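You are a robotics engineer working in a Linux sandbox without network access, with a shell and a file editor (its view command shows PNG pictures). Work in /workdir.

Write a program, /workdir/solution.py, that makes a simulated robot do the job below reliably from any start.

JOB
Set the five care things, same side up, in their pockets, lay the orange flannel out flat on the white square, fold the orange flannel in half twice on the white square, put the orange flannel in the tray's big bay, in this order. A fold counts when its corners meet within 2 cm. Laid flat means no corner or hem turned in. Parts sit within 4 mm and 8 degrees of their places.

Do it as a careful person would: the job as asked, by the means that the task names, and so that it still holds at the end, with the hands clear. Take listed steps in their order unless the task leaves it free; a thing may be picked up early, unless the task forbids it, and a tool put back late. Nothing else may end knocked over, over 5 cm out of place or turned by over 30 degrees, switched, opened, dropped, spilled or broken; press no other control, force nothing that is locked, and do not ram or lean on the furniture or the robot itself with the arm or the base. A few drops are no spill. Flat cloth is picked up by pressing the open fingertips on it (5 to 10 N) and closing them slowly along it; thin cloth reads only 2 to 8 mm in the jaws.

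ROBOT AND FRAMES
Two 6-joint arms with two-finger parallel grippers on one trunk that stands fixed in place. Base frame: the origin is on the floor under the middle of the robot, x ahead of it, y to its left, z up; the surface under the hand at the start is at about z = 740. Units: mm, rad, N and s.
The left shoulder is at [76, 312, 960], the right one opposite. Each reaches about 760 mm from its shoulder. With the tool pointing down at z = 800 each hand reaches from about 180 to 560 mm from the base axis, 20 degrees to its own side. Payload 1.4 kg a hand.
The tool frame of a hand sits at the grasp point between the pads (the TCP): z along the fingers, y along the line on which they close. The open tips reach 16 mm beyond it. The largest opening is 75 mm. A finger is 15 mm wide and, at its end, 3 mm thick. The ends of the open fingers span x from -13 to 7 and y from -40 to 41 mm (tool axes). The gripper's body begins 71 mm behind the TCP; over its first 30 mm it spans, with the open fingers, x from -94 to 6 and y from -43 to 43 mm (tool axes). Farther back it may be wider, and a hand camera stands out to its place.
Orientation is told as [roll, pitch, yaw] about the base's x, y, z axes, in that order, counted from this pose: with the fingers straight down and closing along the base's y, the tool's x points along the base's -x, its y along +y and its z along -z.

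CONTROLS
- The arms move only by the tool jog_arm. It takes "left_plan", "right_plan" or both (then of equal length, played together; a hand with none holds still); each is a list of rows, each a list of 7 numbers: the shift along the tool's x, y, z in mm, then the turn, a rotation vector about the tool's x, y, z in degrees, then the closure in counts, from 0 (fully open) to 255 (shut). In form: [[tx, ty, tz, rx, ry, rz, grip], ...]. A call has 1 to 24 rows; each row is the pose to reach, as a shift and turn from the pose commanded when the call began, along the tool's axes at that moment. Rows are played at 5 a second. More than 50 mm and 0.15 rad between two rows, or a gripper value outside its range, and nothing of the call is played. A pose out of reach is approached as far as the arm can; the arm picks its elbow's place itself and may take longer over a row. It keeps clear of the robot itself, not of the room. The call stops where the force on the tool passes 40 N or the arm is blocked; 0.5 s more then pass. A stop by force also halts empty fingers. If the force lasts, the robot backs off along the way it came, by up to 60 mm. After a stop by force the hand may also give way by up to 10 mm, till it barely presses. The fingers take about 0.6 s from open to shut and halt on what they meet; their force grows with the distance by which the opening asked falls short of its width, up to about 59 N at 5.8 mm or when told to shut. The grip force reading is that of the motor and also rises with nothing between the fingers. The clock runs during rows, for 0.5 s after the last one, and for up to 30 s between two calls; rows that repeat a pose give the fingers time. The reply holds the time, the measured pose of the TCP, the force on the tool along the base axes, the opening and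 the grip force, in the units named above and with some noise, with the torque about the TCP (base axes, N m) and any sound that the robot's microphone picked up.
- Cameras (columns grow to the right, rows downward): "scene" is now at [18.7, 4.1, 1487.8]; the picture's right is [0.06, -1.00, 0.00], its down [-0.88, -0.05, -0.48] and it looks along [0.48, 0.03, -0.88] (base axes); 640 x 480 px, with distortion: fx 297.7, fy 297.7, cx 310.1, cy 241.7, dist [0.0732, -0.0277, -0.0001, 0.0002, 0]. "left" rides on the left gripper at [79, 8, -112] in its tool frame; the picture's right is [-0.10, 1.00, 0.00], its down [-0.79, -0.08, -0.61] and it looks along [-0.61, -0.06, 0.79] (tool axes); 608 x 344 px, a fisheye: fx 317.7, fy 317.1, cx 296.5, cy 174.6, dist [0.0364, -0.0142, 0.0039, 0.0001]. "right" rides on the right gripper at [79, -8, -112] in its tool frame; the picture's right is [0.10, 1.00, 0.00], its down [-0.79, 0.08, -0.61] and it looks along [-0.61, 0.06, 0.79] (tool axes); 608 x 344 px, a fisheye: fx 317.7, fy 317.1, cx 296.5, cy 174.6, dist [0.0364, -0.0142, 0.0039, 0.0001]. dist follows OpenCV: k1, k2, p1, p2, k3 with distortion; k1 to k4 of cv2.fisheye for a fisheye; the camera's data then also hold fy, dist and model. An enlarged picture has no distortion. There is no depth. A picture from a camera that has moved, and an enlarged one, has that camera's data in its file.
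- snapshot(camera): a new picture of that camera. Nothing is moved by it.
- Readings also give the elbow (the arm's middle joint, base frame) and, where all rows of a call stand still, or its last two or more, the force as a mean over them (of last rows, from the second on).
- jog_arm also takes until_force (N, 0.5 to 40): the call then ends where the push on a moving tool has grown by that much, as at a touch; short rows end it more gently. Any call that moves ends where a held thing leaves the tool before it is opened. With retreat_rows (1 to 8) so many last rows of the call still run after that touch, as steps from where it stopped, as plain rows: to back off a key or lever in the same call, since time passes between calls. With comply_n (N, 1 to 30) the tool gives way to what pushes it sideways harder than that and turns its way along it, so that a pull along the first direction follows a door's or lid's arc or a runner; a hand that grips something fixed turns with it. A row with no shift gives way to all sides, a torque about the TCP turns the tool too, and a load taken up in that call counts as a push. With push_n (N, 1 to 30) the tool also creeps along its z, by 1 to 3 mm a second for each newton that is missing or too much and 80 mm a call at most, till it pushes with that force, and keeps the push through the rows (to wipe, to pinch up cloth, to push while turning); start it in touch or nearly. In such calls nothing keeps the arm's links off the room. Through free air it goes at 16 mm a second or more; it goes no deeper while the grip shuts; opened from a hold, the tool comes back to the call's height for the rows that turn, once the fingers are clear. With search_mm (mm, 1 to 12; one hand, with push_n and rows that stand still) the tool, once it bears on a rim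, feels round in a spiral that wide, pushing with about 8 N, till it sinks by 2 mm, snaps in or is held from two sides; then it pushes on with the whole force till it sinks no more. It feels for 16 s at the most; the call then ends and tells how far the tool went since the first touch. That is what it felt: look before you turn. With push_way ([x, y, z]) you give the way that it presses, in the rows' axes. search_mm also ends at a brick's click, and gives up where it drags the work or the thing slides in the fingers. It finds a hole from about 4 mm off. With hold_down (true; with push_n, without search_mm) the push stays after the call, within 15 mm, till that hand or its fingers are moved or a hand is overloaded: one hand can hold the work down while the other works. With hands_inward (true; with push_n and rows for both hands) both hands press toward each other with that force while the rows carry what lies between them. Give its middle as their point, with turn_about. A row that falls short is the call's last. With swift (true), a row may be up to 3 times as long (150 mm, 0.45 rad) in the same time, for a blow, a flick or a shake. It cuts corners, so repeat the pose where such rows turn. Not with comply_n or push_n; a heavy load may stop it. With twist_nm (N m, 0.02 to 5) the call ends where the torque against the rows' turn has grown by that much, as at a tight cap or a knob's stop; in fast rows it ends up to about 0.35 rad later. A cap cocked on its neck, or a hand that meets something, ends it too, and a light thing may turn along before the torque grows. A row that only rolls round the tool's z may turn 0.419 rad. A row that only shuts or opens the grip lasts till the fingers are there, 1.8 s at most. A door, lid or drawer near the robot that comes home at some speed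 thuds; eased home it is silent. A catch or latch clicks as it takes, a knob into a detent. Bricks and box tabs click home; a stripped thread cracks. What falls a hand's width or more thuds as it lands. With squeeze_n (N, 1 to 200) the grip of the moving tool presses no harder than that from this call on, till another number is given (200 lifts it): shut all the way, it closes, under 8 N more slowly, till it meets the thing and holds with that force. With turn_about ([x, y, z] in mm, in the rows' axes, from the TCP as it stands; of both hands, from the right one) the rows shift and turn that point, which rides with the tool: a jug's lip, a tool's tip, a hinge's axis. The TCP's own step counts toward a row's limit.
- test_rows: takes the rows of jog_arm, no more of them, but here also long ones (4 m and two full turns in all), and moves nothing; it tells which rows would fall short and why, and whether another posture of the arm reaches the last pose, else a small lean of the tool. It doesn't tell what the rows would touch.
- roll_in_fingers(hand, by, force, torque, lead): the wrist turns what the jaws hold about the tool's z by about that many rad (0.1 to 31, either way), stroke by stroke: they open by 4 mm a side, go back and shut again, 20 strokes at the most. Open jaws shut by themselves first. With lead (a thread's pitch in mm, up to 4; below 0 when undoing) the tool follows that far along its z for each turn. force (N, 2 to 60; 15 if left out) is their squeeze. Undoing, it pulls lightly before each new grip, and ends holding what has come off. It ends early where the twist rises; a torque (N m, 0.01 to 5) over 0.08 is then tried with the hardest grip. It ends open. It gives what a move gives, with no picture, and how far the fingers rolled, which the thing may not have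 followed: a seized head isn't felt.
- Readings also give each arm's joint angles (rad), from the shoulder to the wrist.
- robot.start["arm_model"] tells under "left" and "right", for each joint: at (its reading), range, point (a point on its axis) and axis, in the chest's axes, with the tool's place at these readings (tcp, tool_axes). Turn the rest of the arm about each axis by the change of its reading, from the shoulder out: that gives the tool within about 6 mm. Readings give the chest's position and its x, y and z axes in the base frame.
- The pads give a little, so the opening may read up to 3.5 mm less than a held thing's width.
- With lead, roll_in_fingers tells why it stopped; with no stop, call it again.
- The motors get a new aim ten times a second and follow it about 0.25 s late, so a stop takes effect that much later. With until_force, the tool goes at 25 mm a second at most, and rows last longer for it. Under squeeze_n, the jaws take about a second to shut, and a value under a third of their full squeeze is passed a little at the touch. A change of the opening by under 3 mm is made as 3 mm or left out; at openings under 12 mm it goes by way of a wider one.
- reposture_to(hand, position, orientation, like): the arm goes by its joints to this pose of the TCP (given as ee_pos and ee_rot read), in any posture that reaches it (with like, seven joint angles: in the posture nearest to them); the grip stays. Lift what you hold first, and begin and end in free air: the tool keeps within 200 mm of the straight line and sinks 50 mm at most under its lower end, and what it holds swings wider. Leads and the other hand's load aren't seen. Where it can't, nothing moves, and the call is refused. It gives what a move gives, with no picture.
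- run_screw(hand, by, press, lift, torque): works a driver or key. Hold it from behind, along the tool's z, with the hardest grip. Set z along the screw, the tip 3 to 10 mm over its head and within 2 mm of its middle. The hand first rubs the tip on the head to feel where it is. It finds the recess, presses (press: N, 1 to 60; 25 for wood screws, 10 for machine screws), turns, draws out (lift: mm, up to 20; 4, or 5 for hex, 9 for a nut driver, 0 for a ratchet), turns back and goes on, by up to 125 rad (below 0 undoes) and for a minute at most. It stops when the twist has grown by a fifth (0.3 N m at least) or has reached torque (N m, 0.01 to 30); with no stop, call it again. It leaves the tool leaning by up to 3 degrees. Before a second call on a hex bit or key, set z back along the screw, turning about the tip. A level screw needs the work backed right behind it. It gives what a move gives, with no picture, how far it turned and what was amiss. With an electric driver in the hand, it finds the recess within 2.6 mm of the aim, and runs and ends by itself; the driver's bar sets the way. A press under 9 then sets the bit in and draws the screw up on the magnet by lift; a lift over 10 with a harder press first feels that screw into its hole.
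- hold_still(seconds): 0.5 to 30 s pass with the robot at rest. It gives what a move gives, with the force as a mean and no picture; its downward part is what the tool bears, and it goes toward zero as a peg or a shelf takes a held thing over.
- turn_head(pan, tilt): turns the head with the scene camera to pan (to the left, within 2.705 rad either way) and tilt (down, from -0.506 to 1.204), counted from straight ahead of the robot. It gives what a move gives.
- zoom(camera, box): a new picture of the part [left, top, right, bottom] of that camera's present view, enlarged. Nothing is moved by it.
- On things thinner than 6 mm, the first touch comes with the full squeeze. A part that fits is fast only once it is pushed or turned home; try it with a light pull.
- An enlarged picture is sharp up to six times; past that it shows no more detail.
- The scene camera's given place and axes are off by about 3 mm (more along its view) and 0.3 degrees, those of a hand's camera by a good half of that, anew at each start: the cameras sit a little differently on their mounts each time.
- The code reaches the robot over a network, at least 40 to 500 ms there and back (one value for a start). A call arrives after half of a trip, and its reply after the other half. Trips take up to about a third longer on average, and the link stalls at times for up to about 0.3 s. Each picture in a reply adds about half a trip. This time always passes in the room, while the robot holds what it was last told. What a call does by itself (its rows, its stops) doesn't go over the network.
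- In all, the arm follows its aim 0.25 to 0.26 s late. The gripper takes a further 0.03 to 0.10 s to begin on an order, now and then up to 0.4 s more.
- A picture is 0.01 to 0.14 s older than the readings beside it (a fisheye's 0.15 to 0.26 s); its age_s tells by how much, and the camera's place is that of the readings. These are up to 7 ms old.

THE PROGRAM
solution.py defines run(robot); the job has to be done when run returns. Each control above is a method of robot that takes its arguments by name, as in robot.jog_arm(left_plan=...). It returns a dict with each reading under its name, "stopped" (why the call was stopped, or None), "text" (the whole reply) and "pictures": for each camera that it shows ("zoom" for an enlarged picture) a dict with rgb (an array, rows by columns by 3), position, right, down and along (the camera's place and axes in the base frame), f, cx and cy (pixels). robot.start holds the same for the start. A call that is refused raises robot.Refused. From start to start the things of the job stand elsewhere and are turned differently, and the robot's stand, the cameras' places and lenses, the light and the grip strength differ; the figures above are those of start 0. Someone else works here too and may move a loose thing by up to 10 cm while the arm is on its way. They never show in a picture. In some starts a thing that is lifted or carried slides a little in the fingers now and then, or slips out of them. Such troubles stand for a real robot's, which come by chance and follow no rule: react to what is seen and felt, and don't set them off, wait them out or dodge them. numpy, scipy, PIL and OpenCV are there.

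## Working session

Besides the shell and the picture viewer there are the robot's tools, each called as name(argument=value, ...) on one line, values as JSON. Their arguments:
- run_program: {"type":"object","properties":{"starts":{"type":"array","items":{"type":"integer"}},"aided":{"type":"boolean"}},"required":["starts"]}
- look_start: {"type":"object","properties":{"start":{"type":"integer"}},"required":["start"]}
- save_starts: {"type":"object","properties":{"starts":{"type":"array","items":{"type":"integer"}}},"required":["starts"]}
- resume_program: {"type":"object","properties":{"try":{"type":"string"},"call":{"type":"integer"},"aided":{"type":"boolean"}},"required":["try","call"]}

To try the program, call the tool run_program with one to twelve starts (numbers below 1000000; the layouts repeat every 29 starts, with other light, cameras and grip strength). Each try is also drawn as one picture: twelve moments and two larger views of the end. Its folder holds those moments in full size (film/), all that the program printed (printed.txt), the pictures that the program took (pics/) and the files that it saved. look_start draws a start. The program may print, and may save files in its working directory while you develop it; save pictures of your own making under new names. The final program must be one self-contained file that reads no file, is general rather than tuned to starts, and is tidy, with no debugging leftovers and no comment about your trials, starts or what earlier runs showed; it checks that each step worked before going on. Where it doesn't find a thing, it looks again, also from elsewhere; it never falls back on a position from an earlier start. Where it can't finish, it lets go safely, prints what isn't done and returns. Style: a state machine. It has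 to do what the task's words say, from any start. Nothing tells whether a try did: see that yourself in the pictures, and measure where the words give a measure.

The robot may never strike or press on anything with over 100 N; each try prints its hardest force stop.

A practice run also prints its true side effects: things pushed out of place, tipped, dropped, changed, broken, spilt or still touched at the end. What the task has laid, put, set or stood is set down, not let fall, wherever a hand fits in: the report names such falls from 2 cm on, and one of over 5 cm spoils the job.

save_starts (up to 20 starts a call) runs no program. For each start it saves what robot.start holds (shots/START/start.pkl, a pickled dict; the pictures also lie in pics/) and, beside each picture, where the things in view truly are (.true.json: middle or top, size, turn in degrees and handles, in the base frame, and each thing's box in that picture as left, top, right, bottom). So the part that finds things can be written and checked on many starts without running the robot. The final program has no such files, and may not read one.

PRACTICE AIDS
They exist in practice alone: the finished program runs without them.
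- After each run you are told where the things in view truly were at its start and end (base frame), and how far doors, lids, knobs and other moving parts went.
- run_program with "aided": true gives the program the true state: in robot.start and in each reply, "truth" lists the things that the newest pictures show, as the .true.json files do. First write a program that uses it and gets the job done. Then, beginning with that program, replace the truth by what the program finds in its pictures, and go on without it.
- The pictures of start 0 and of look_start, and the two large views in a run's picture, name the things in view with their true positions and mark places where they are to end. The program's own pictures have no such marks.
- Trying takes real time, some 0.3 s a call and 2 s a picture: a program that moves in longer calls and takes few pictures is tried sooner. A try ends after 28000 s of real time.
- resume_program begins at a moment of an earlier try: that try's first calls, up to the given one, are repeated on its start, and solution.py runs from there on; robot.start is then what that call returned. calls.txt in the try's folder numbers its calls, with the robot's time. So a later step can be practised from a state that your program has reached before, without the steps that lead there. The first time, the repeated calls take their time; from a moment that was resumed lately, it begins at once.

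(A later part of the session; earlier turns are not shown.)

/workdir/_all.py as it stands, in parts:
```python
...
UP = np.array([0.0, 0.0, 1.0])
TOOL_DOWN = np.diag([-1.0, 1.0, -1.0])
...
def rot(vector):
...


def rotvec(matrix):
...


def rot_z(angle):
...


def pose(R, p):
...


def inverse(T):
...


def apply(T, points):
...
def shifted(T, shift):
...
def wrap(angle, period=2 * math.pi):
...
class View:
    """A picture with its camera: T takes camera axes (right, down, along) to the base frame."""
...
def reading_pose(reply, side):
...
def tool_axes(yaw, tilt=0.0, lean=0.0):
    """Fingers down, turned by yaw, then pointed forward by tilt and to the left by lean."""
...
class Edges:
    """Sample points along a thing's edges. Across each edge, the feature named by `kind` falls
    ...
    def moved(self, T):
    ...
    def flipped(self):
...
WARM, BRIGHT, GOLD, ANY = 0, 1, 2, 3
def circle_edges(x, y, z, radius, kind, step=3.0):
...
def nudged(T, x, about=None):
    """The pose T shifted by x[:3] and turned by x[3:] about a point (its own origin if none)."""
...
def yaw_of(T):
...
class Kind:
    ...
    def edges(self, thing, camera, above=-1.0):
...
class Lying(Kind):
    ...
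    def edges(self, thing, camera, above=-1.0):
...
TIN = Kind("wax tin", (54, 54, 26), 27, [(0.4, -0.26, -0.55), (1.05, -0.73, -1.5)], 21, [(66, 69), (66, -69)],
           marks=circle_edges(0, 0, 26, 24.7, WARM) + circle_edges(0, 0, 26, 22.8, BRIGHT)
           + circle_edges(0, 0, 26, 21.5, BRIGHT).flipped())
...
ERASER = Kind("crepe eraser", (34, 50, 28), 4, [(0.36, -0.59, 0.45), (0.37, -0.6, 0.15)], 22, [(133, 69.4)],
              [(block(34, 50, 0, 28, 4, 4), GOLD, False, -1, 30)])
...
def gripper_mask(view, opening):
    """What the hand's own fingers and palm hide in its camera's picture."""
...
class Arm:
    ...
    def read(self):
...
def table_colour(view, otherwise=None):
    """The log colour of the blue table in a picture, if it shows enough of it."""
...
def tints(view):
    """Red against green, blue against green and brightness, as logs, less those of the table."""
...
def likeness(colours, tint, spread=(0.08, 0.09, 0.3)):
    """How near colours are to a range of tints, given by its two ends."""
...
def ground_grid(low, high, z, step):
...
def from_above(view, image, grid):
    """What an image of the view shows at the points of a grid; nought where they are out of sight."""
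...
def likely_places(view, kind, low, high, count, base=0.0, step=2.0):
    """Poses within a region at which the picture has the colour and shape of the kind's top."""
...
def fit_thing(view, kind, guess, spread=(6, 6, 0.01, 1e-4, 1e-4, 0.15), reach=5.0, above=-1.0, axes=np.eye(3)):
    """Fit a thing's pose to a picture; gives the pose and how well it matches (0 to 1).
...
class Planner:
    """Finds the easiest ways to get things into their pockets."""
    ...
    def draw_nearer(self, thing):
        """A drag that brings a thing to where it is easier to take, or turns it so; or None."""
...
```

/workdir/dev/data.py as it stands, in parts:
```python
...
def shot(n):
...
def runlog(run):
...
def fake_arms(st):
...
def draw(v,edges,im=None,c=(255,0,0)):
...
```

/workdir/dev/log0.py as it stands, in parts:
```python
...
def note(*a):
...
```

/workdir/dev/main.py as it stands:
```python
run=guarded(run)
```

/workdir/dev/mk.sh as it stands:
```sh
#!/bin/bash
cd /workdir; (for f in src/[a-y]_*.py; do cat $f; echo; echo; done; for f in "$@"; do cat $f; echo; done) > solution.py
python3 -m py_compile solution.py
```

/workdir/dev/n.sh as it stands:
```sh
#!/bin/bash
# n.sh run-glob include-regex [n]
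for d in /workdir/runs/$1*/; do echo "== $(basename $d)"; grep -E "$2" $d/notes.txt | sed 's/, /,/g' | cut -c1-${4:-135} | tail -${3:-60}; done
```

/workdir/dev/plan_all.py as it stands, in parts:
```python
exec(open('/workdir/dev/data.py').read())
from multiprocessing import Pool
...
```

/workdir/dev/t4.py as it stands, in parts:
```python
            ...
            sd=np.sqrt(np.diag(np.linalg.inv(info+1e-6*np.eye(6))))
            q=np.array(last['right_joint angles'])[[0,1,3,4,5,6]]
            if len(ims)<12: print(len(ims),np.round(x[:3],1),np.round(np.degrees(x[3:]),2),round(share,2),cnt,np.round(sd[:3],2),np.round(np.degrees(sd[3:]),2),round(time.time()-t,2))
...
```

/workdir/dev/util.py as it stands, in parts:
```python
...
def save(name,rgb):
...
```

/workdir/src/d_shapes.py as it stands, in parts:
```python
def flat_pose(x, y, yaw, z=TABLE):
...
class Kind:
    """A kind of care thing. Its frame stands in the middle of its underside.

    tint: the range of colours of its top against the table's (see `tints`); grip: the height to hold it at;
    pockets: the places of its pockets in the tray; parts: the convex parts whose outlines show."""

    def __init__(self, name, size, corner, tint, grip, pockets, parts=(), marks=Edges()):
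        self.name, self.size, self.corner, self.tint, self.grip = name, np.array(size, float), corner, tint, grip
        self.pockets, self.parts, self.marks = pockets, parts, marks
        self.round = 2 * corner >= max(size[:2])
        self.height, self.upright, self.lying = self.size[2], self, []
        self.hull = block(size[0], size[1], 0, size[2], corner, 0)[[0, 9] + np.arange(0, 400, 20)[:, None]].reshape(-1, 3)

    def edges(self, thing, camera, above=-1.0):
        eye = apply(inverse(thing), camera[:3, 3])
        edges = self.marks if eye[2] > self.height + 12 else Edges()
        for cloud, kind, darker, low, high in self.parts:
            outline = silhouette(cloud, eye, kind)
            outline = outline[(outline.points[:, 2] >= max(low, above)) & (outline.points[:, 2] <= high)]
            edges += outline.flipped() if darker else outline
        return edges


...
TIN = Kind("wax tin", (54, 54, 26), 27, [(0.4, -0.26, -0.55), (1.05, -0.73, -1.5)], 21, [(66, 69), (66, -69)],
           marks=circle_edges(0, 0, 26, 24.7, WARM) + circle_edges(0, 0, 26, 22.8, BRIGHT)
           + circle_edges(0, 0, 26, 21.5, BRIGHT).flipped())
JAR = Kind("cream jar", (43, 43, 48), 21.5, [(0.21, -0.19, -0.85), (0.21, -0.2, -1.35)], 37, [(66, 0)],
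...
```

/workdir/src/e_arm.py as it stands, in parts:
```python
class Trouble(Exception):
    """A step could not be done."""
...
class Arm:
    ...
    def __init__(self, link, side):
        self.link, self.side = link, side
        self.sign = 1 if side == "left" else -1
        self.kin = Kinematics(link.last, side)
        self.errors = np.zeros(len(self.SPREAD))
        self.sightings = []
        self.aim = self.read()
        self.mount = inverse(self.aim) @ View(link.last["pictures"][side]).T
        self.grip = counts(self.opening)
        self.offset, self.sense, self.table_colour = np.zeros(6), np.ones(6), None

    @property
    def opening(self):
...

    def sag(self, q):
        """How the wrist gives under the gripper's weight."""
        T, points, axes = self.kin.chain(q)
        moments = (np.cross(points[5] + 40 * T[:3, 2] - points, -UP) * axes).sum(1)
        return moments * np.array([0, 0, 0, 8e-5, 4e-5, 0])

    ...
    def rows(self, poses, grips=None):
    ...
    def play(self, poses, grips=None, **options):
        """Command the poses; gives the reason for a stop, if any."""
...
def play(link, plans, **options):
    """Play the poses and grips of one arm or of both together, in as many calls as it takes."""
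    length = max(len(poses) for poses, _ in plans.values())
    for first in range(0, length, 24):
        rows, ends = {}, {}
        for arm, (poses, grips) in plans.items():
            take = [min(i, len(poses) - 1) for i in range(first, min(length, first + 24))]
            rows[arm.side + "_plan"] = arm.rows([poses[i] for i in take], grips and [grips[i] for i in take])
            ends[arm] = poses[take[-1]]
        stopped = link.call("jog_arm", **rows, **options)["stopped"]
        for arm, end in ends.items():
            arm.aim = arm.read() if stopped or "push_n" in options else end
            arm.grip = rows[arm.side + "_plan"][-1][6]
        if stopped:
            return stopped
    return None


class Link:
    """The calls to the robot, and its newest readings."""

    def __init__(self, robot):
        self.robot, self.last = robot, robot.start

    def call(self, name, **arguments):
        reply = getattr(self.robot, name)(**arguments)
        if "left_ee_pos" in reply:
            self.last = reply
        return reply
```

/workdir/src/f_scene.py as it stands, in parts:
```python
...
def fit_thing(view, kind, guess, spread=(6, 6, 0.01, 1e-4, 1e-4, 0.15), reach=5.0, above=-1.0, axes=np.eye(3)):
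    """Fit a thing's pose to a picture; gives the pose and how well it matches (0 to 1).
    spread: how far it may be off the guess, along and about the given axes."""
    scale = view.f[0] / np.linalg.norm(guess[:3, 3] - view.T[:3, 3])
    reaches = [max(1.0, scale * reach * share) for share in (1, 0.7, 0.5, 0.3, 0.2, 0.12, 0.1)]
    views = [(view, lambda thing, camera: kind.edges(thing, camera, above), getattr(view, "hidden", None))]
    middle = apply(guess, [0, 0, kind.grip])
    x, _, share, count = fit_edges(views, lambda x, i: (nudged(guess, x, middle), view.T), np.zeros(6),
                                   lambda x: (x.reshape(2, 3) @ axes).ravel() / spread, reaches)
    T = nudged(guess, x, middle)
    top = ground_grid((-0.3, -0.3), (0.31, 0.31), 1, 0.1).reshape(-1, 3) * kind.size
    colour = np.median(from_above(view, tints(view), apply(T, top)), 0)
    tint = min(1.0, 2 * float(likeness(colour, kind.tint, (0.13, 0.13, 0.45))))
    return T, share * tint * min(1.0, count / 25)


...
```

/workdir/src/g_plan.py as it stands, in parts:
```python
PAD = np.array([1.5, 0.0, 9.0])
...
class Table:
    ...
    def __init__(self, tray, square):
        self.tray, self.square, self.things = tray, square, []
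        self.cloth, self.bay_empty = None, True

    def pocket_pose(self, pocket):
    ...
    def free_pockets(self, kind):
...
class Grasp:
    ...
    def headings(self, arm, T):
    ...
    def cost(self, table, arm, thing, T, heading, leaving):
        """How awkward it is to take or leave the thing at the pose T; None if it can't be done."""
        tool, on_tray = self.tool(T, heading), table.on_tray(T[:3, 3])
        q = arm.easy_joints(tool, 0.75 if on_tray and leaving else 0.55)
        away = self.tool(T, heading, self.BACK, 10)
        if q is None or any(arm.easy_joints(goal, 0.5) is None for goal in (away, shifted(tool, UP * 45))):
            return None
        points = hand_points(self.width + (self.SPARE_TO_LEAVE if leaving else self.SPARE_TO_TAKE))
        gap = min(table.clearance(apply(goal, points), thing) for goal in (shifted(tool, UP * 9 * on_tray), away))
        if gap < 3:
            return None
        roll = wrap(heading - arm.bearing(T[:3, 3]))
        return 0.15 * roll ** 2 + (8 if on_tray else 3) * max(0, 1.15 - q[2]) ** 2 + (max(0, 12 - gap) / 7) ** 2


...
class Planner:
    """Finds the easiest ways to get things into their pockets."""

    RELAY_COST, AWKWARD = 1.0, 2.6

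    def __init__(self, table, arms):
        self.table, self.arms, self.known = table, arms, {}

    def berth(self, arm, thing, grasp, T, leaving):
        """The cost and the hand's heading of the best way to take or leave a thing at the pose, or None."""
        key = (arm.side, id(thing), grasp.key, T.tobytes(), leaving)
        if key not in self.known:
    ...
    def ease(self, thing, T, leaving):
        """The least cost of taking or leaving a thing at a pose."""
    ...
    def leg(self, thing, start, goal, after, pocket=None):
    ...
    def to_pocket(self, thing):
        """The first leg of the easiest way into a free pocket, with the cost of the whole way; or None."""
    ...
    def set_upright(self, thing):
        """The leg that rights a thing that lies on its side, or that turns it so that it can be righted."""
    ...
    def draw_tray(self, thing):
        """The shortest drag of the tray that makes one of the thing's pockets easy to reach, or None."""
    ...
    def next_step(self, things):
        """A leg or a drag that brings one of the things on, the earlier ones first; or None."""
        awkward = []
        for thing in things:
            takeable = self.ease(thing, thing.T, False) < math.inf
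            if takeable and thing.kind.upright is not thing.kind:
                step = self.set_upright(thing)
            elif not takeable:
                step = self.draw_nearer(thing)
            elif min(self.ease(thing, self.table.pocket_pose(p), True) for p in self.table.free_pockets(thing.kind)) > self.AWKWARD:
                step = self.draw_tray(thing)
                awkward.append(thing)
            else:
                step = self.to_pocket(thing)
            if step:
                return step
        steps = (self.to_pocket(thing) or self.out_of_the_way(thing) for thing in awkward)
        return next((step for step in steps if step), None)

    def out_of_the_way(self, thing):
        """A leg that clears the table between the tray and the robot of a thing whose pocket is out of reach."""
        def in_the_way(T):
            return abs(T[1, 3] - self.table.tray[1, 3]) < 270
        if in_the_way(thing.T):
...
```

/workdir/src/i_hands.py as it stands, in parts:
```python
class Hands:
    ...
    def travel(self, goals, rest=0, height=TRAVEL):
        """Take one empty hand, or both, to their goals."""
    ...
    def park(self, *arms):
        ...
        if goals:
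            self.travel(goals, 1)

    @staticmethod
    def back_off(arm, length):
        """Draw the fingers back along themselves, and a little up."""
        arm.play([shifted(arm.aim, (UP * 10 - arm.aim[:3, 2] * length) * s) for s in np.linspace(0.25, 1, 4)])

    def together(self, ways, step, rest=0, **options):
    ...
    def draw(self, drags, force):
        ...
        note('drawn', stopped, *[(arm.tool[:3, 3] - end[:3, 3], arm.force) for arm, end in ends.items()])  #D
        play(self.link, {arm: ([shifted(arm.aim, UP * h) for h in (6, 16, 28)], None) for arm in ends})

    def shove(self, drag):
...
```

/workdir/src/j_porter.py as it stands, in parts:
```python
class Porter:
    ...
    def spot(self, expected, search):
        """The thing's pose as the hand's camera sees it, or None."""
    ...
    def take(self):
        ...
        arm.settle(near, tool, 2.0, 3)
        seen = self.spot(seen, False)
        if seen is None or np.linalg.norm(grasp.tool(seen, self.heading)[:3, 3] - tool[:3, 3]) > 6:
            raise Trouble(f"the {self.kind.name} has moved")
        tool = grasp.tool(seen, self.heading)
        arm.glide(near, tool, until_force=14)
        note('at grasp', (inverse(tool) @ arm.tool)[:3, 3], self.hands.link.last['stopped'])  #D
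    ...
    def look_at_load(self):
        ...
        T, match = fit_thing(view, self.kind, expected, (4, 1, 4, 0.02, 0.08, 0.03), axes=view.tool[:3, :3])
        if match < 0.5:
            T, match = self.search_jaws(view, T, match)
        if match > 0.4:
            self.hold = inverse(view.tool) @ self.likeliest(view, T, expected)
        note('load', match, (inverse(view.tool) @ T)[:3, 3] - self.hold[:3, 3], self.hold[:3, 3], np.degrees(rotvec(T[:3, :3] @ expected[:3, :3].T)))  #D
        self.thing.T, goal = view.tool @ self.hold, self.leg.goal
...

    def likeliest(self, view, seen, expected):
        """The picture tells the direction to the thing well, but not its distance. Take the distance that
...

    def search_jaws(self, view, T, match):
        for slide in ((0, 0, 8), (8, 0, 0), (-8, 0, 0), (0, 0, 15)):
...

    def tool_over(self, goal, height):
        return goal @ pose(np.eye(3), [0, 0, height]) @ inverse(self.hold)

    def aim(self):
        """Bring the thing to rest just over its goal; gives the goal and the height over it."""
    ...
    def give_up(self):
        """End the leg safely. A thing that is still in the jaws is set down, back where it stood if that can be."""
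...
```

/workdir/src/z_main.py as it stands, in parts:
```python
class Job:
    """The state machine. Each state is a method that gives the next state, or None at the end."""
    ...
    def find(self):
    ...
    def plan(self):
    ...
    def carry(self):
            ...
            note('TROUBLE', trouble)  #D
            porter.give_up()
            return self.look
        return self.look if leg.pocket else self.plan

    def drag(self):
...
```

```bash
cd /workdir && dev/n.sh 043_start13 "^\[(6[6-9]|7[0-3])\] (settle)" 14 190; python3 - <<'EOF'
exec(open('/workdir/dev/data.py').read())
st,LOG,_=pickle.load(open('runs/043_start13/log.pkl','rb'))
for i in (69,71,72):
    n,k,r=LOG[i]; print(i,n,r.get('right_ee_pos'),r.get('right_joint angles'),r.get('stopped'),r['text'][:200].replace('\n',' '), k.get('right_plan',[0])[-1])
st,P=runlog('043_start15'); arm=fake_arms(shot(15)[0])[1]
c=[p for p in P if p['cam']=='right'][-2:]; ims=[]
for p in c:
    v=View(p['pic']); v.mount=arm.mount; v.hidden=gripper_mask(v,75); v.table=table_colour(v); print(v.T[:3,3].round())
    g=likely_places(v,TIN,(500,-600),(850,-380),1)[0]
    T,m=fit_thing(v,TIN,g,(6,6,3,.03,.03,.15)); print(g[:3,3],T[:3,3].round(1),m)
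    ims.append(cv2.resize(draw(v,TIN.edges(T,v.T).moved(T))[:200,150:450],None,fx=2,fy=2))
save('o',np.hstack(ims))
EOF
```

```text
== 043_start13
[66] settle [109.39,-264.25,-231.45] [9.48,20.58,5.87] [115.0,123.0,-122.0,-126.0,70.0,107.0] [536.3,739.4,-512.1,-550.7,42.3,369.0] [-1.0,1.0,-1.0,-1.0,-1.0,-1.0]
[68] settle [127.54,-241.63,-235.55] [8.85,19.16,6.81] [142.0,150.0,-149.0,-153.0,97.0,134.0] [518.3,787.8,-580.7,-511.7,35.2,343.2] [-1.0,1.0,-1.0,-1.0,-1.0,-1.0]
[69] settle [127.74,-226.35,-228.98] [9.09,17.04,7.57] [169.0,177.0,-176.0,-180.0,124.0,161.0] [473.0,816.6,-637.0,-453.0,29.5,285.9] [-1.0,1.0,-1.0,-1.0,-1.0,-1.0]
[70] settle [127.39,-215.41,-226.19] [8.95,15.66,7.78] [187.0,195.0,-194.0,-198.0,142.0,179.0] [441.1,836.1,-668.3,-420.6,27.9,252.1] [-1.0,1.0,-1.0,-1.0,-1.0,-1.0]
69 jog_arm [310.6, -466.8, 945.8] [-0.531, 0.138, 0.0, 1.801, 1.045, 1.674, 0.003] None time_s: 138.0 left_ee_pos: [213.6, 580.4, 958.4] left_ee_rot: [0.04, -0.07, 0.578] left_contact_force: [0.8, 0.7, 0.0] left_mean force: [0.21, -0.01, -0.4] left_ft_torque: [0.0, 0.0, 0.01] left_openin [0.189, 10.602, 2.925, -0.107, -1.289, 0.478, 68.0]
71 jog_arm [305.3, -456.1, 902.7] [-0.513, 0.117, 0.0, 2.0, 0.846, 1.67, 0.017] None time_s: 141.6 left_ee_pos: [213.6, 580.4, 958.4] left_ee_rot: [0.04, -0.07, 0.578] left_contact_force: [0.3, 0.7, -1.0] left_mean force: [0.12, 0.22, 0.15] left_ft_torque: [-0.01, -0.04, 0.01] left_op [16.113, 11.87, 39.62, -0.143, -1.254, 0.481, 68.0]
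72 jog_arm [305.5, -455.8, 902.6] [-0.511, 0.117, 0.0, 2.0, 0.846, 1.67, 0.017] None time_s: 143.0 left_ee_pos: [213.6, 580.4, 958.4] left_ee_rot: [0.04, -0.07, 0.578] left_contact_force: [0.1, -0.5, 0.8] left_mean force: [-0.18, 0.04, -0.22] left_ft_torque: [-0.01, 0.0, -0.02] left_o [0.0, 0.0, 0.0, 0.0, 0.0, 0.0, 32.98]
[ 501. -433.  848.]
[ 652. -472.  740.] [ 651.  -472.   738.3] 0.6083916083916084
[ 508. -438.  832.]
[ 652. -472.  740.] [ 651.7 -472.2  737.6] 0.6013986013986014
```

View /workdir/v/o.png

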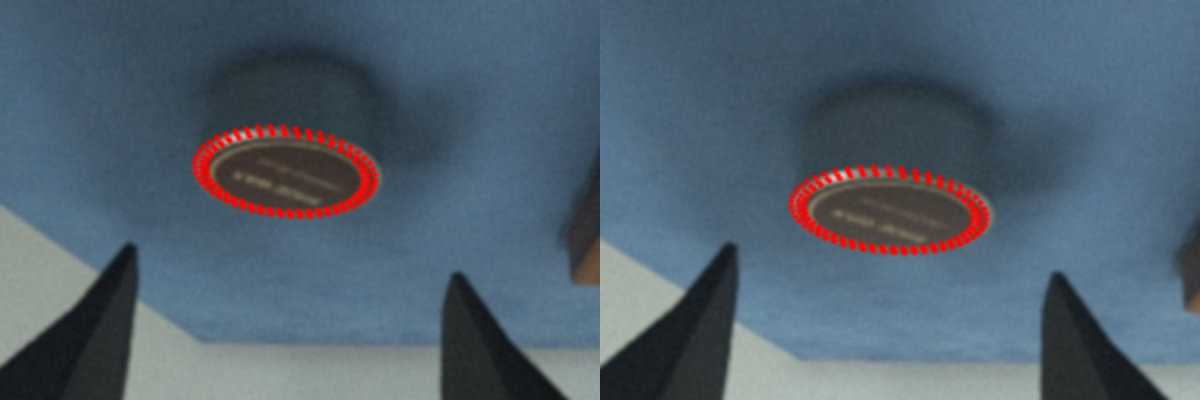

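```bash
cd /workdir && python3 - <<'EOF'
p='/workdir/src/d_shapes.py'; s=open(p).read()
s=s.replace('''    pockets: the places of its pockets in the tray; parts: the convex parts whose outlines show."""

    def __init__(self, name, size, corner, tint, grip, pockets, parts=(), marks=Edges()):''','''    pockets: the places of its pockets in the tray; parts: the convex parts whose outlines show;
    marks: edges on its top, each with the least slope of a view that shows them."""

    def __init__(self, name, size, corner, tint, grip, pockets, parts=(), marks=()):''')
s=s.replace('''        edges = self.marks if eye[2] > self.height + 12 else Edges()
''','''        edges = sum((mark for mark, slope in self.marks if eye[2] - self.height > slope * np.linalg.norm(eye[:2])), Edges())
''')
s=s.replace('''           marks=circle_edges(0, 0, 26, 24.7, WARM) + circle_edges(0, 0, 26, 22.8, BRIGHT)
           + circle_edges(0, 0, 26, 21.5, BRIGHT).flipped())''','''           marks=[(circle_edges(0, 0, 26, 24.7, WARM), 0.1),
                  (circle_edges(0, 0, 26, 22.8, BRIGHT) + circle_edges(0, 0, 26, 21.5, BRIGHT).flipped(), 0.9)])''')
open(p,'w').write(s)
EOF
python3 - <<'EOF'
exec(open('/workdir/dev/data.py').read())
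st,LOG,_=pickle.load(open('runs/043_start13/log.pkl','rb'))
for i in range(56,66):
    n,k,r=LOG[i]
    if n=='jog_arm': print(i,len(k.get('right_plan',[])),r.get('right_ee_pos'),np.round(k['right_plan'][-1]),r.get('stopped'),[l for l in r['text'].split('\n') if not l.startswith(('left_','right_','time_s','chest','head'))][:3])
st,P=runlog('043_start15'); arm=fake_arms(shot(15)[0])[1]
for p in [p for p in P if p['cam']=='right'][-2:]:
    v=View(p['pic']); v.mount=arm.mount; v.hidden=gripper_mask(v,75); v.table=table_colour(v)
    for g in ([652,-472],[660,-468],[645,-470]):
        T,m=fit_thing(v,TIN,flat_pose(*g,0),(6,6,3,.03,.03,.15)); print(T[:3,3].round(1),round(m,2),end=' ')
    print()
EOF
```

```text
57 3 [282.2, -520.2, 927.0] [ 0.  0.  0.  0.  0.  0. 33.] None ["right joints allow a turn about the tool's z of: [2.269, -1.92]"]
58 4 [291.3, -526.3, 966.1] [ -4.   0. -39.   0.   0.   0.  33.] None ["right joints allow a turn about the tool's z of: [2.269, -1.92]"]
59 14 [253.3, -551.5, 1001.5] [ 190. -372. -248.    2.   27.   12.   33.] None ['right hand out of reach, approached as far as the arm can: row 2 (row 2: joint 4 at its end (1 is at the shoulder); short by 26.0 mm and 0.035 rad)', "right joints allow a turn about the tool's z of: [2.443, -1.745]"]
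64 16 [259.7, -547.3, 1012.5] [-202.  372.  141.    1.  -26.   -8.   68.] None ['right hand out of reach, approached as far as the arm can: row 1 (row 1: joint 4 at its end (1 is at the shoulder); short by 10.0 mm and 0.035 rad)', "right joints allow a turn about the tool's z of: [2.443, -1.745]"]
65 10 [301.8, -492.9, 979.1] [-13.  73.  25.  -2.  -8.   2.  68.] None ["right joints allow a turn about the tool's z of: [2.094, -2.094]"]
[ 646.  -470.4  740.9] 0.94 [ 648.8 -471.3  739.6] 0.8 [ 645.3 -470.2  741.3] 0.94 
[ 646.3 -470.3  740. ] 0.92 [ 647.  -470.5  739.7] 0.96 [ 645.9 -470.2  740.2] 0.92 
```

```bash
cd /workdir && python3 - <<'EOF'
import pickle,glob,numpy as np
for f in sorted(glob.glob('runs/04[13]*/log.pkl')):
    st,LOG,_=pickle.load(open(f,'rb')); k=0
    for i,(n,a,r) in enumerate(LOG):
        l=[l for l in r.get('text','').split('\n') if not l.startswith(('left_','right_','time_s','chest','head','right joints','left joints')) and l.strip()]
        if n=='jog_arm' and l and not r['stopped']:
            k+=1
            if k<3: print(f[5:16],i,l[0][:220],r.get('right_joint angles'))
print(st['arm_model']['right']['range'])
EOF
```

```text
043_start13 47 right hand out of reach, approached as far as the arm can: row 1 (row 1: joint 4 at its end (1 is at the shoulder); short by 11.0 mm and 0.052 rad) [-0.852, 0.482, 0.0, 1.264, 1.518, 1.67, -0.309]
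043_start13 48 right hand out of reach, approached as far as the arm can: row 1 (row 1: joint 4 at its end (1 is at the shoulder); short by 10.0 mm and 0.017 rad) [-0.852, 0.485, 0.0, 1.251, 1.527, 1.67, -0.309]
[[-2.58309, 3.01942], [-1.53589, 2.05949], [0.0, 0.0], [0.03491, 3.05433], [-1.53589, 1.53589], [0.03491, 3.10669], [-2.05949, 2.05949]]
```

```bash
cd /workdir && python3 - <<'EOF'
exec(open('/workdir/dev/data.py').read())
st,LOG,_=pickle.load(open('runs/043_start13/log.pkl','rb'))
arm=fake_arms(shot(13)[0])[1]; A=reading_pose(st,'right')
for i,(n,k,r) in enumerate(LOG[:47]):
    if n=='jog_arm' and 'right_plan' in k:
        row=np.array(k['right_plan'][-1]); A=A@pose(rot(np.radians(row[3:6])),row[:3]); M=reading_pose(r,'right')
        if i>33: print(i,len(k['right_plan']),'push' if 'push_n' in k else '',(M[:3,3]-A[:3,3]).round(1),np.degrees(rotvec(M[:3,:3]@A[:3,:3].T)).round(1),[l[:150] for l in r['text'].split('\n') if not l.startswith(('left_','right_','time_s','chest','head','right j'))])
EOF
```

```text
34 18  [-1.2 -1.4 -0.1] [-0.6  0.4 -0.5] []
36 21  [ 2.3 -2.9 -0.3] [-0.1 -0.8  0.6] []
37 24  [-1.4  0.1 -0.1] [-0.5  0.9  0.3] []
38 2  [-1.1  0.   0.2] [-0.6  0.8  0.3] []
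39 8 push [  3.9  -1.3 -11.1] [-0.6 -1.1  0. ] []
40 21 push [ 17.5  -3.  -16.6] [ 0.1 -6.2 -1. ] []
41 3  [  3.5  -0.7 -39.5] [-0.1 -1.5 -0.1] []
42 17  [  4.1   1.9 -46.2] [ 0.  -0.4 -0.6] []
```

```bash
cd /workdir && python3 - <<'EOF'
p='/workdir/src/e_arm.py'; s=open(p).read()
old=s[s.index('        stopped = link.call("jog_arm"'):s.index('class Link:')]
s=s.replace(old,'''        reply = link.call("jog_arm", **rows, **options)
        stopped = reply["stopped"] or ("a row fell short" if "hand out of reach" in reply["text"] else None)
        for arm, end in ends.items():
            arm.grip, arm.adrift = rows[arm.side + "_plan"][-1][6], arm.adrift or bool(stopped) or "push_n" in options
            if "push_n" in options:
                arm.creep = arm.aim[:3, :3] @ options["push_way"]
            arm.aim = arm.read() if stopped else end
            if "push_n" in options:
                arm.allow_for_creep()
        if stopped:
            return stopped
    return None


''')
s=s.replace('''    def sag(self, q):''','''    def allow_for_creep(self):
        """A push moves the commanded pose on by a length that only the readings show."""
        self.aim = shifted(self.aim, self.creep * (self.creep @ (self.read()[:3, 3] - self.aim[:3, 3])))

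    def renew_aim(self):
        """Stops and pushes leave the commanded pose uncertain; a move to a pose named outright makes it known again."""
        like = np.array(self.link.last[self.side + "_joint angles"], float)
        angles = Rotation.from_matrix(self.aim[:3, :3] @ TOOL_DOWN).as_euler("xyz")
        try:
            self.link.call("reposture_to", hand=self.side, position=self.aim[:3, 3].tolist(), orientation=angles.tolist(),
                           like=like.tolist())
        except self.link.robot.Refused as refusal:
            note('REFUSED', refusal)  #D
            return
        self.adrift = False

    def sag(self, q):''')
s=s.replace('''        self.offset, self.sense, self.table_colour = np.zeros(6), np.ones(6), None
''','''        self.offset, self.sense, self.table_colour = np.zeros(6), np.ones(6), None
        self.adrift, self.creep = False, -UP
''')
open(p,'w').write(s)
p='/workdir/src/i_hands.py'; s=open(p).read()
s=s.replace('''            self.travel(goals, 1)
''','''            self.travel(goals, 1)
        for arm in goals:
            if arm.adrift:
                note('adrift', arm.read()[:3, 3] - arm.aim[:3, 3], np.degrees(rotvec(arm.read()[:3, :3] @ arm.aim[:3, :3].T)))  #D
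                arm.renew_aim()
                note('renewed', arm.read()[:3, 3] - arm.aim[:3, 3], np.degrees(rotvec(arm.read()[:3, :3] @ arm.aim[:3, :3].T)), self.link.last['time_s'])  #D
''')
s=s.replace('''        play(self.link, {arm: ([shifted(arm.aim, UP * h) for h in (6, 16, 28)], None) for arm in ends})
''','''        self.lift_off(ends, 55)

    def lift_off(self, arms, height):
        """End a push by going straight up."""
        rises = [*np.arange(8, height, 12), height, height]
        stopped = play(self.link, {arm: ([shifted(arm.aim, UP * rise) for rise in rises], None) for arm in arms})
        for arm in arms:
            arm.allow_for_creep()
        return stopped
''')
open(p,'w').write(s)
p='/workdir/src/j_porter.py'; s=open(p).read()
s=s.replace('''        seen = self.spot(seen, False)
        if seen is None or np.linalg.norm(grasp.tool(seen, self.heading)[:3, 3] - tool[:3, 3]) > 6:
            raise Trouble(f"the {self.kind.name} has moved")
        tool = grasp.tool(seen, self.heading)
''','''        seen = self.spot(seen, False)
        if seen is None or np.linalg.norm(grasp.tool(seen, self.heading)[:3, 3] - tool[:3, 3]) > 9:
            raise Trouble(f"the {self.kind.name} has moved")
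        tool = grasp.tool(seen, self.heading)
''')
open(p,'w').write(s)
EOF
cat > dev/x1.py <<'EOF'
@guarded
def run(robot):
    j=Job(robot); j.find()
    th=max(j.table.things,key=lambda t:t.T[0,3]); j.step=Planner(j.table,j.hands.arms).draw_nearer(th)
    j.drag(); a=j.hands.right
    for p in ([400,-300,840],[300,-500,900],[450,-100,830]):
        j.hands.travel({a:pose(tool_axes(0),p)},3); note('renewed?', a.read()[:3, 3] - a.aim[:3, 3], np.degrees(rotvec(a.read()[:3, :3] @ a.aim[:3, :3].T)))
    j.plan(); j.carry()
EOF
dev/mk.sh dev/log0.py src/z_main.py dev/x1.py
```

```text
(no output)
```

run_program(starts=[13], aided=true)

```text
start 13: the program ran to its end; ended at 152 s after 67 calls; force stops 0; side effects: none; picture: runs/044_start13/film.png
truly, at the start (base frame, mm): wooden care tray middle [493.0, -165.0, 751.0], turned -156.0 degrees; small wax tin middle [672.0, 387.0, 753.0], turned 102.0 degrees; crepe eraser middle [744.0, -374.0, 754.0], turned 64.0 degrees; small wax tin middle [438.0, -421.0, 753.0], turned -173.0 degrees; cream jar middle [372.0, 411.0, 764.0], turned 15.0 degrees; welt brush middle [428.0, 522.0, 758.0], turned -73.0 degrees; orange flannel middle [541.0, 185.0, 749.0], its own corners [[448.0, 99.0, 741.0], [583.0, 30.0, 743.0], [638.0, 272.0, 741.0], [496.0, 336.0, 741.0]], 57% lying open; white square top [397.0, 180.0, 740.0], turned -90.0 degrees; tray's big bay top [554.0, -138.0, 745.0], turned -156.0 degrees
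truly, at the end (base frame, mm): wooden care tray middle [493.0, -165.0, 751.0], turned -156.0 degrees; small wax tin middle [672.0, 387.0, 753.0], turned 102.0 degrees; crepe eraser middle [400.0, -283.0, 769.0], turned 21.0 degrees; small wax tin middle [438.0, -421.0, 753.0], turned -173.0 degrees; cream jar middle [372.0, 411.0, 764.0], turned 15.0 degrees; welt brush middle [428.0, 522.0, 758.0], turned -73.0 degrees; orange flannel middle [541.0, 185.0, 749.0], its own corners [[448.0, 99.0, 741.0], [583.0, 30.0, 743.0], [638.0, 272.0, 741.0], [496.0, 336.0, 741.0]], 57% lying open; white square top [397.0, 180.0, 740.0], turned -90.0 degrees; tray's big bay top [554.0, -138.0, 745.0], turned -156.0 degrees
```

```bash
cd /workdir && dev/n.sh 044 "adrift|renewed|REFUS|spot|grasp|closed|load|TROU|Trace|Error" 30 150
```

```text
== 044_start13
[43] renewed? [1.3,0.62,-1.0] [0.32,-0.26,-0.43]
[44] renewed? [2.02,-2.6,-1.35] [-0.18,0.04,-0.37]
[45] renewed? [-1.31,0.4,0.65] [0.38,0.22,0.55]
[48] spot crepe eraser [8.7,-4.0,-0.5] 1.0
[50] spot crepe eraser [0.2,0.3,0.1] 1.0
[51] at grasp [-0.47,0.1,0.35] None
[52] closed 32.9 12.6 [11.43,0.11,26.67]
[55] load 0.52 [-1.24,-0.07,1.41] [11.15,1.37,26.04] [-1.4,-0.19,-0.06]
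[59] load 0.52 [-0.91,-0.11,0.73] [10.91,1.52,25.64] [-1.84,-0.39,0.32]
[62] load 0.58 [-3.66,0.39,6.22] [21.34,0.83,24.97] [22.2,9.95,0.47]
[64] load 0.3 [2.13,-0.04,8.24] [21.34,0.83,24.97] [14.43,6.16,0.15]
```

```bash
cd /workdir && dev/n.sh 044 "^\[(3[7-9]|4[0-2])\] (DRAG|drawn|pressed|behind|shoved|adrift|renewed)|^\[(5[3-9]|6[0-9])\] (aim|lowered|sight|carry|pocket|look)" 30 170; python3 - <<'EOF'
exec(open('/workdir/dev/data.py').read())
st,P=runlog('044_start13')
c=[p for p in P if p['cam']=='right'][-4:]
save('o',np.vstack([np.hstack([p['pic']['rgb'][40:300,120:500] for p in c[i:i+2]]) for i in (0,2)]))
EOF
```

```text
== 044_start13
[37] DRAG crepe eraser True right [770.53,-380.7,772.91] [0.83,-0.09,-0.56] [-134.2,14.67,-0.0] [611.09,-360.26]
[40] pressed None (array([ 4.85412719,-1.02043486, 1.87380522]),array([-4.1 , 0.57, 2.4 ]))
[41] drawn None (array([16.45048694,-3.41437322,-2.08304406]),array([ 3.36,-0.32, 4.39]))
[55] sight right [0.51,2.14,-0.27] [0.52,-0.34,0.02] 0.97 259
[59] sight right [0.25,2.26,0.87] [0.36,-0.33,0.17] 0.96 224
[59] aim [1.29,1.36,21.02] [-0.23,0.0,0.09] tray [-1.4,-1.4,21.0] TRUE [-0.8 -3.5 22.5]
[62] sight right [-0.18,1.38,0.49] [0.35,-0.24,0.14] 0.96 214
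[62] aim [-0.6,10.92,15.89] [24.32,0.08,0.47] tray [0.5,-11.0,15.9] TRUE [ 0.2 -3.9 21.5]
[64] sight right [0.16,-0.1,-0.29] [0.07,0.11,-0.04] 0.86 321
[64] aim [-0.61,-0.3,19.23] [0.45,0.05,-0.27] tray [0.6,0.3,19.2] TRUE [ 0.1 -1.7 26.5]
[65] lowered [-1.15,-2.64,0.3] None [-1.05,0.02,5.72]
```

View /workdir/v/o.png

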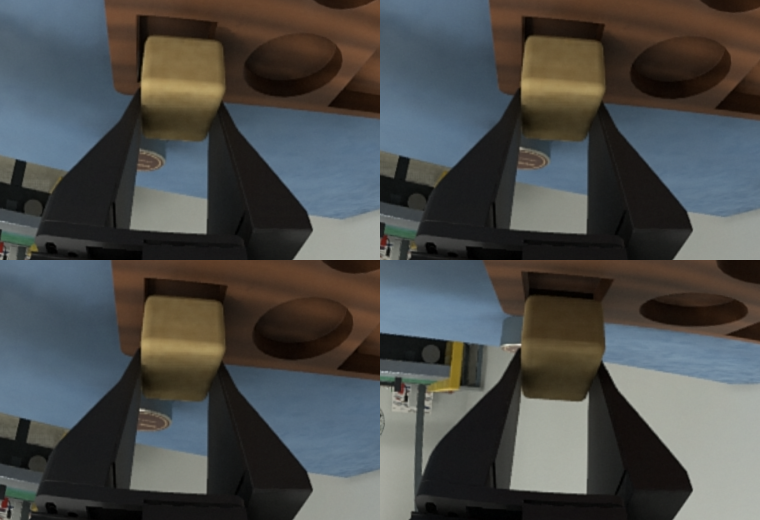

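```bash
cd /workdir && cat > dev/l3.py <<'EOF'
exec(open('/workdir/dev/data.py').read())
st,P=runlog('044_start13'); arm=fake_arms(shot(13)[0])[1]
ims=[]
for p in [p for p in P if p['cam']=='right'][-4:-1:2]:
    v=View(p['pic']); v.mount=arm.mount; v.hidden=gripper_mask(v,33); v.table=table_colour(v); tool=v.T@inverse(arm.mount)
    R=rot_z(yaw_of(tool)+math.pi/2); e=pose(R,apply(tool,[11.4,0.1,26.7]))
    T,m=fit_thing(v,ERASER,e,(4,1,4,.02,.08,.03),axes=tool[:3,:3]); top = ground_grid((-0.3, -0.3), (0.31, 0.31), 1, 0.1).reshape(-1, 3) * ERASER.size
    col=np.median(from_above(v, tints(v), apply(T, top)), 0); print((inverse(tool)@T)[:3,3].round(1),m,col,2*likeness(col,ERASER.tint,(.13,.13,.45)),v.table)
    im=v.rgb.copy(); im[v.hidden>0]//=2
    ims.append(cv2.resize(draw(v,ERASER.edges(T,v.T).moved(T),im)[50:220,220:400],None,fx=3,fy=3))
save('o',np.hstack(ims))
EOF
python3 dev/l3.py
```

```text
[ 9.6  1.6 28.6] 0.5002294001371964 [ 0.35339516 -0.5872063  -0.5834817 ] 0.5229671 [4.55387689 4.76217393 4.91998093]
[ 9.8  1.8 28.2] 0.4023519216672234 [ 0.34449804 -0.5984125  -0.60813445] 0.47456893 [4.49980967 4.70048037 4.8598124 ]
```

View /workdir/v/o.png

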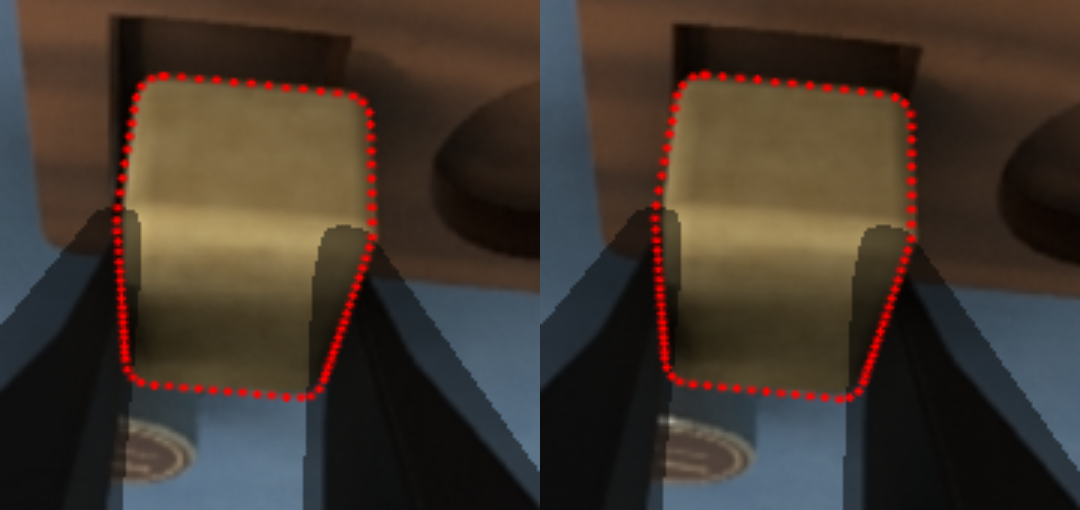

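```bash
cd /workdir && python3 - <<'EOF'
p='/workdir/src/f_scene.py'; s=open(p).read()
s=s.replace('''    tint = min(1.0, 2 * float(likeness(colour, kind.tint, (0.13, 0.13, 0.45))))
''','''    shade = 1.5 if view.model == "fisheye" else 0.45
    tint = min(1.0, 2 * float(likeness(colour, kind.tint, (0.13, 0.13, shade))))
''')
open(p,'w').write(s)
p='/workdir/src/j_porter.py'; s=open(p).read()
old=s[s.index('        if match < 0.5:\n            T, match = self.search_jaws'):s.index("        note('load'")]
s=s.replace(old,'''        if match < 0.55:
            T, match = self.search_jaws(view, match) or (T, match)
        if match > 0.45:
            self.hold = inverse(view.tool) @ self.likeliest(view, T, expected)
''')
old=s[s.index('    def search_jaws'):s.index('    def tool_over')]
s=s.replace(old,'''    def search_jaws(self, view, match):
        """A clearly better fit for a thing that has slid or turned in the jaws, or None."""
        for pivot, slide in itertools.product((0, 0.25, -0.25), ((0, 0, 8), (8, 0, 0), (-8, 0, 0), (0, 0, 15))):
            guess = view.tool @ nudged(self.hold, [*slide, 0, pivot, 0], PAD)
            fit = fit_thing(view, self.kind, guess, (5, 1, 5, 0.02, 0.15, 0.03), axes=view.tool[:3, :3])
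            if fit[1] > max(0.7, match + 0.25):
                return fit
        return None

''')
open(p,'w').write(s)
p='/workdir/src/g_plan.py'; s=open(p).read()
s=s.replace("        self.cloth, self.bay_empty = None, True\n","        self.cloth, self.bay_empty, self.mishaps = None, True, []\n")
s=s.replace('''        return 0.15 * roll ** 2 + (8 if on_tray else 3) * max(0, 1.15 - q[2]) ** 2 + (max(0, 12 - gap) / 7) ** 2
''','''        mishaps = sum(1.5 if abs(wrap(heading - way)) < 0.2 else 0.7
                      for place, way in table.mishaps if np.linalg.norm(place - T[:2, 3]) < 20)
        return mishaps + 0.15 * roll ** 2 + (8 if on_tray else 3) * max(0, 1.15 - q[2]) ** 2 + (max(0, 12 - gap) / 7) ** 2
''')
old=s[s.index('        awkward = []\n'):s.index('    def out_of_the_way')]
s=s.replace(old,'''        awkward = []
        for thing in things:
            pockets = map(self.table.pocket_pose, self.table.free_pockets(thing.kind))
            if self.ease(thing, thing.T, False) > self.HARD_TO_TAKE:
                step = self.draw_nearer(thing)
            elif thing.kind.upright is not thing.kind:
                step = self.set_upright(thing)
            elif min(self.ease(thing, pocket, True) for pocket in pockets) > self.AWKWARD:
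                step = self.draw_tray(thing)
            else:
                step = self.to_pocket(thing)
            if step:
                return step
            awkward.append(thing)
        steps = (self.set_upright(thing) if thing.kind.upright is not thing.kind
                 else self.to_pocket(thing) or self.out_of_the_way(thing) for thing in awkward)
        return next((step for step in steps if step), None)

''')
s=s.replace("RELAY_COST, AWKWARD = 1.0, 2.6","RELAY_COST, AWKWARD, HARD_TO_TAKE = 1.0, 2.2, 4.2")
open(p,'w').write(s)
p='/workdir/src/z_main.py'; s=open(p).read()
s=s.replace('''            porter.give_up()
''','''            if porter.hold is None:
                self.table.mishaps.append((porter.origin[:2, 3], leg.headings[0]))
            porter.give_up()
''')
open(p,'w').write(s)
EOF
OMP_NUM_THREADS=1 python3 dev/plan_all.py 'range(29)' 2>&1| cut -c1-130 | tail -32;  dev/mk.sh dev/log0.py src/z_main.py dev/main.py
```

```text
0 erR48 erR0. tiL0 tiR0. tiR14. brL36 brR0. jaL14 jaR7. 3s
1 erR0. tiL31 tiR14. tiR26. brL-7 brR7. jaL7 jaR21. 3s
2 erR0. tiL0 tiR0. tiR31. brL0 brR21. jaL36 jaR14. 3s
3 erR14. tiL44 tiR0. tiR0. brL21. jaL21. 2s
4 erR14x. tiL14. tiR21. brL31 brR0. jaL7 jaR0. 2s
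5 erR14. tiL26 tiR7. tiR26. brL0 brR31. jaL0 jaR14. 3s
6 erR0x. tiL0. tiR36 tiR0. Dbr73/21° brL7. jaL26. 2s
7 erR0x. tiL21. tiR26. brL0 brR7. jaL31. 2s
8 erR7. tiL21 tiR0. tiR0. brL0 brR0. jaL0 jaR0. 3s
9 erR0x. tiL-7. tiR40 tiR0. brL14. jaL26. 2s
10 erR21 erR26x. tiL21 tiR7. tiR14. DTRAY46/0° brL0 brR0. jaL36 jaR7. 3s
11 erR40x erR0. tiL0 tiR0. tiR21. brL-21. jaL26 jaR7. 3s
12 erR0x. tiL0 tiR0. tiR26. brL0 brR0. jaL14 jaR0. 3s
13 Der135/56°top erR21. tiL40 tiR0. tiR0. brL26. jaL0 jaR0. 4s
14 erR21. tiL21. tiR0. brL21. jaL0 jaR0. 2s
15 erR0x DTRAY151/0° erR26x. tiL36 tiR14. tiR21. DTRAY81/7° brL14 brR0. jaL0 jaR0. back:ok 4s
16 erR7x. tiL40 tiR0. Dti135/56°top tiR40 tiR0. brL26 brR0. jaL0 jaR0. 3s
17 erR21x. tiL26 tiR0. tiR7. brL0 brR0. jaL21 jaR7. 3s
18 erR0. tiL21 tiR14. tiR21. brL0 brR0. jaL7 jaR14. 3s
19 erR0. tiL26. tiR0. brL0. jaL26. 1s
20 erR31. tiL31 tiR0. tiR31. brL0 brR7. jaL7 jaR21. 3s
21 DTRAY116/0° erR26x. tiL36 tiR14. tiR14. DTRAY81/7° brL0 brR0. jaL14 jaR0. back:ok 3s
22 erR26x. tiL0 tiR21. tiR31. brL0 brR7. jaL-14 jaR26. 3s
23 erR40 erR0. tiL21. tiR44 tiR0. brL44. jaL7 jaR0. 3s
24 DTRAY149/41° erR26x. tiL7 tiR0. tiR26. Dbr65/32° brL48 brR-7. jaL0 jaR7. back:ok 4s
25 erR21x. tiL0 tiR0. tiR7. Dbr81/24° brL31 brR-7. jaL7 jaR7. 3s
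26 erR36x. tiL0 tiR14. tiR21. DTRAY81/0° brL36 brR-7. jaL0 jaR7. back:ok 3s
27 erR0 erR21. tiL36 tiR0. tiR21. brL7 brR0. jaL31 jaR7. 4s
28 erR7x. tiL0 tiR21. tiR-21 tiR31. brL7 brR0. jaL14 jaR26. 4s
```

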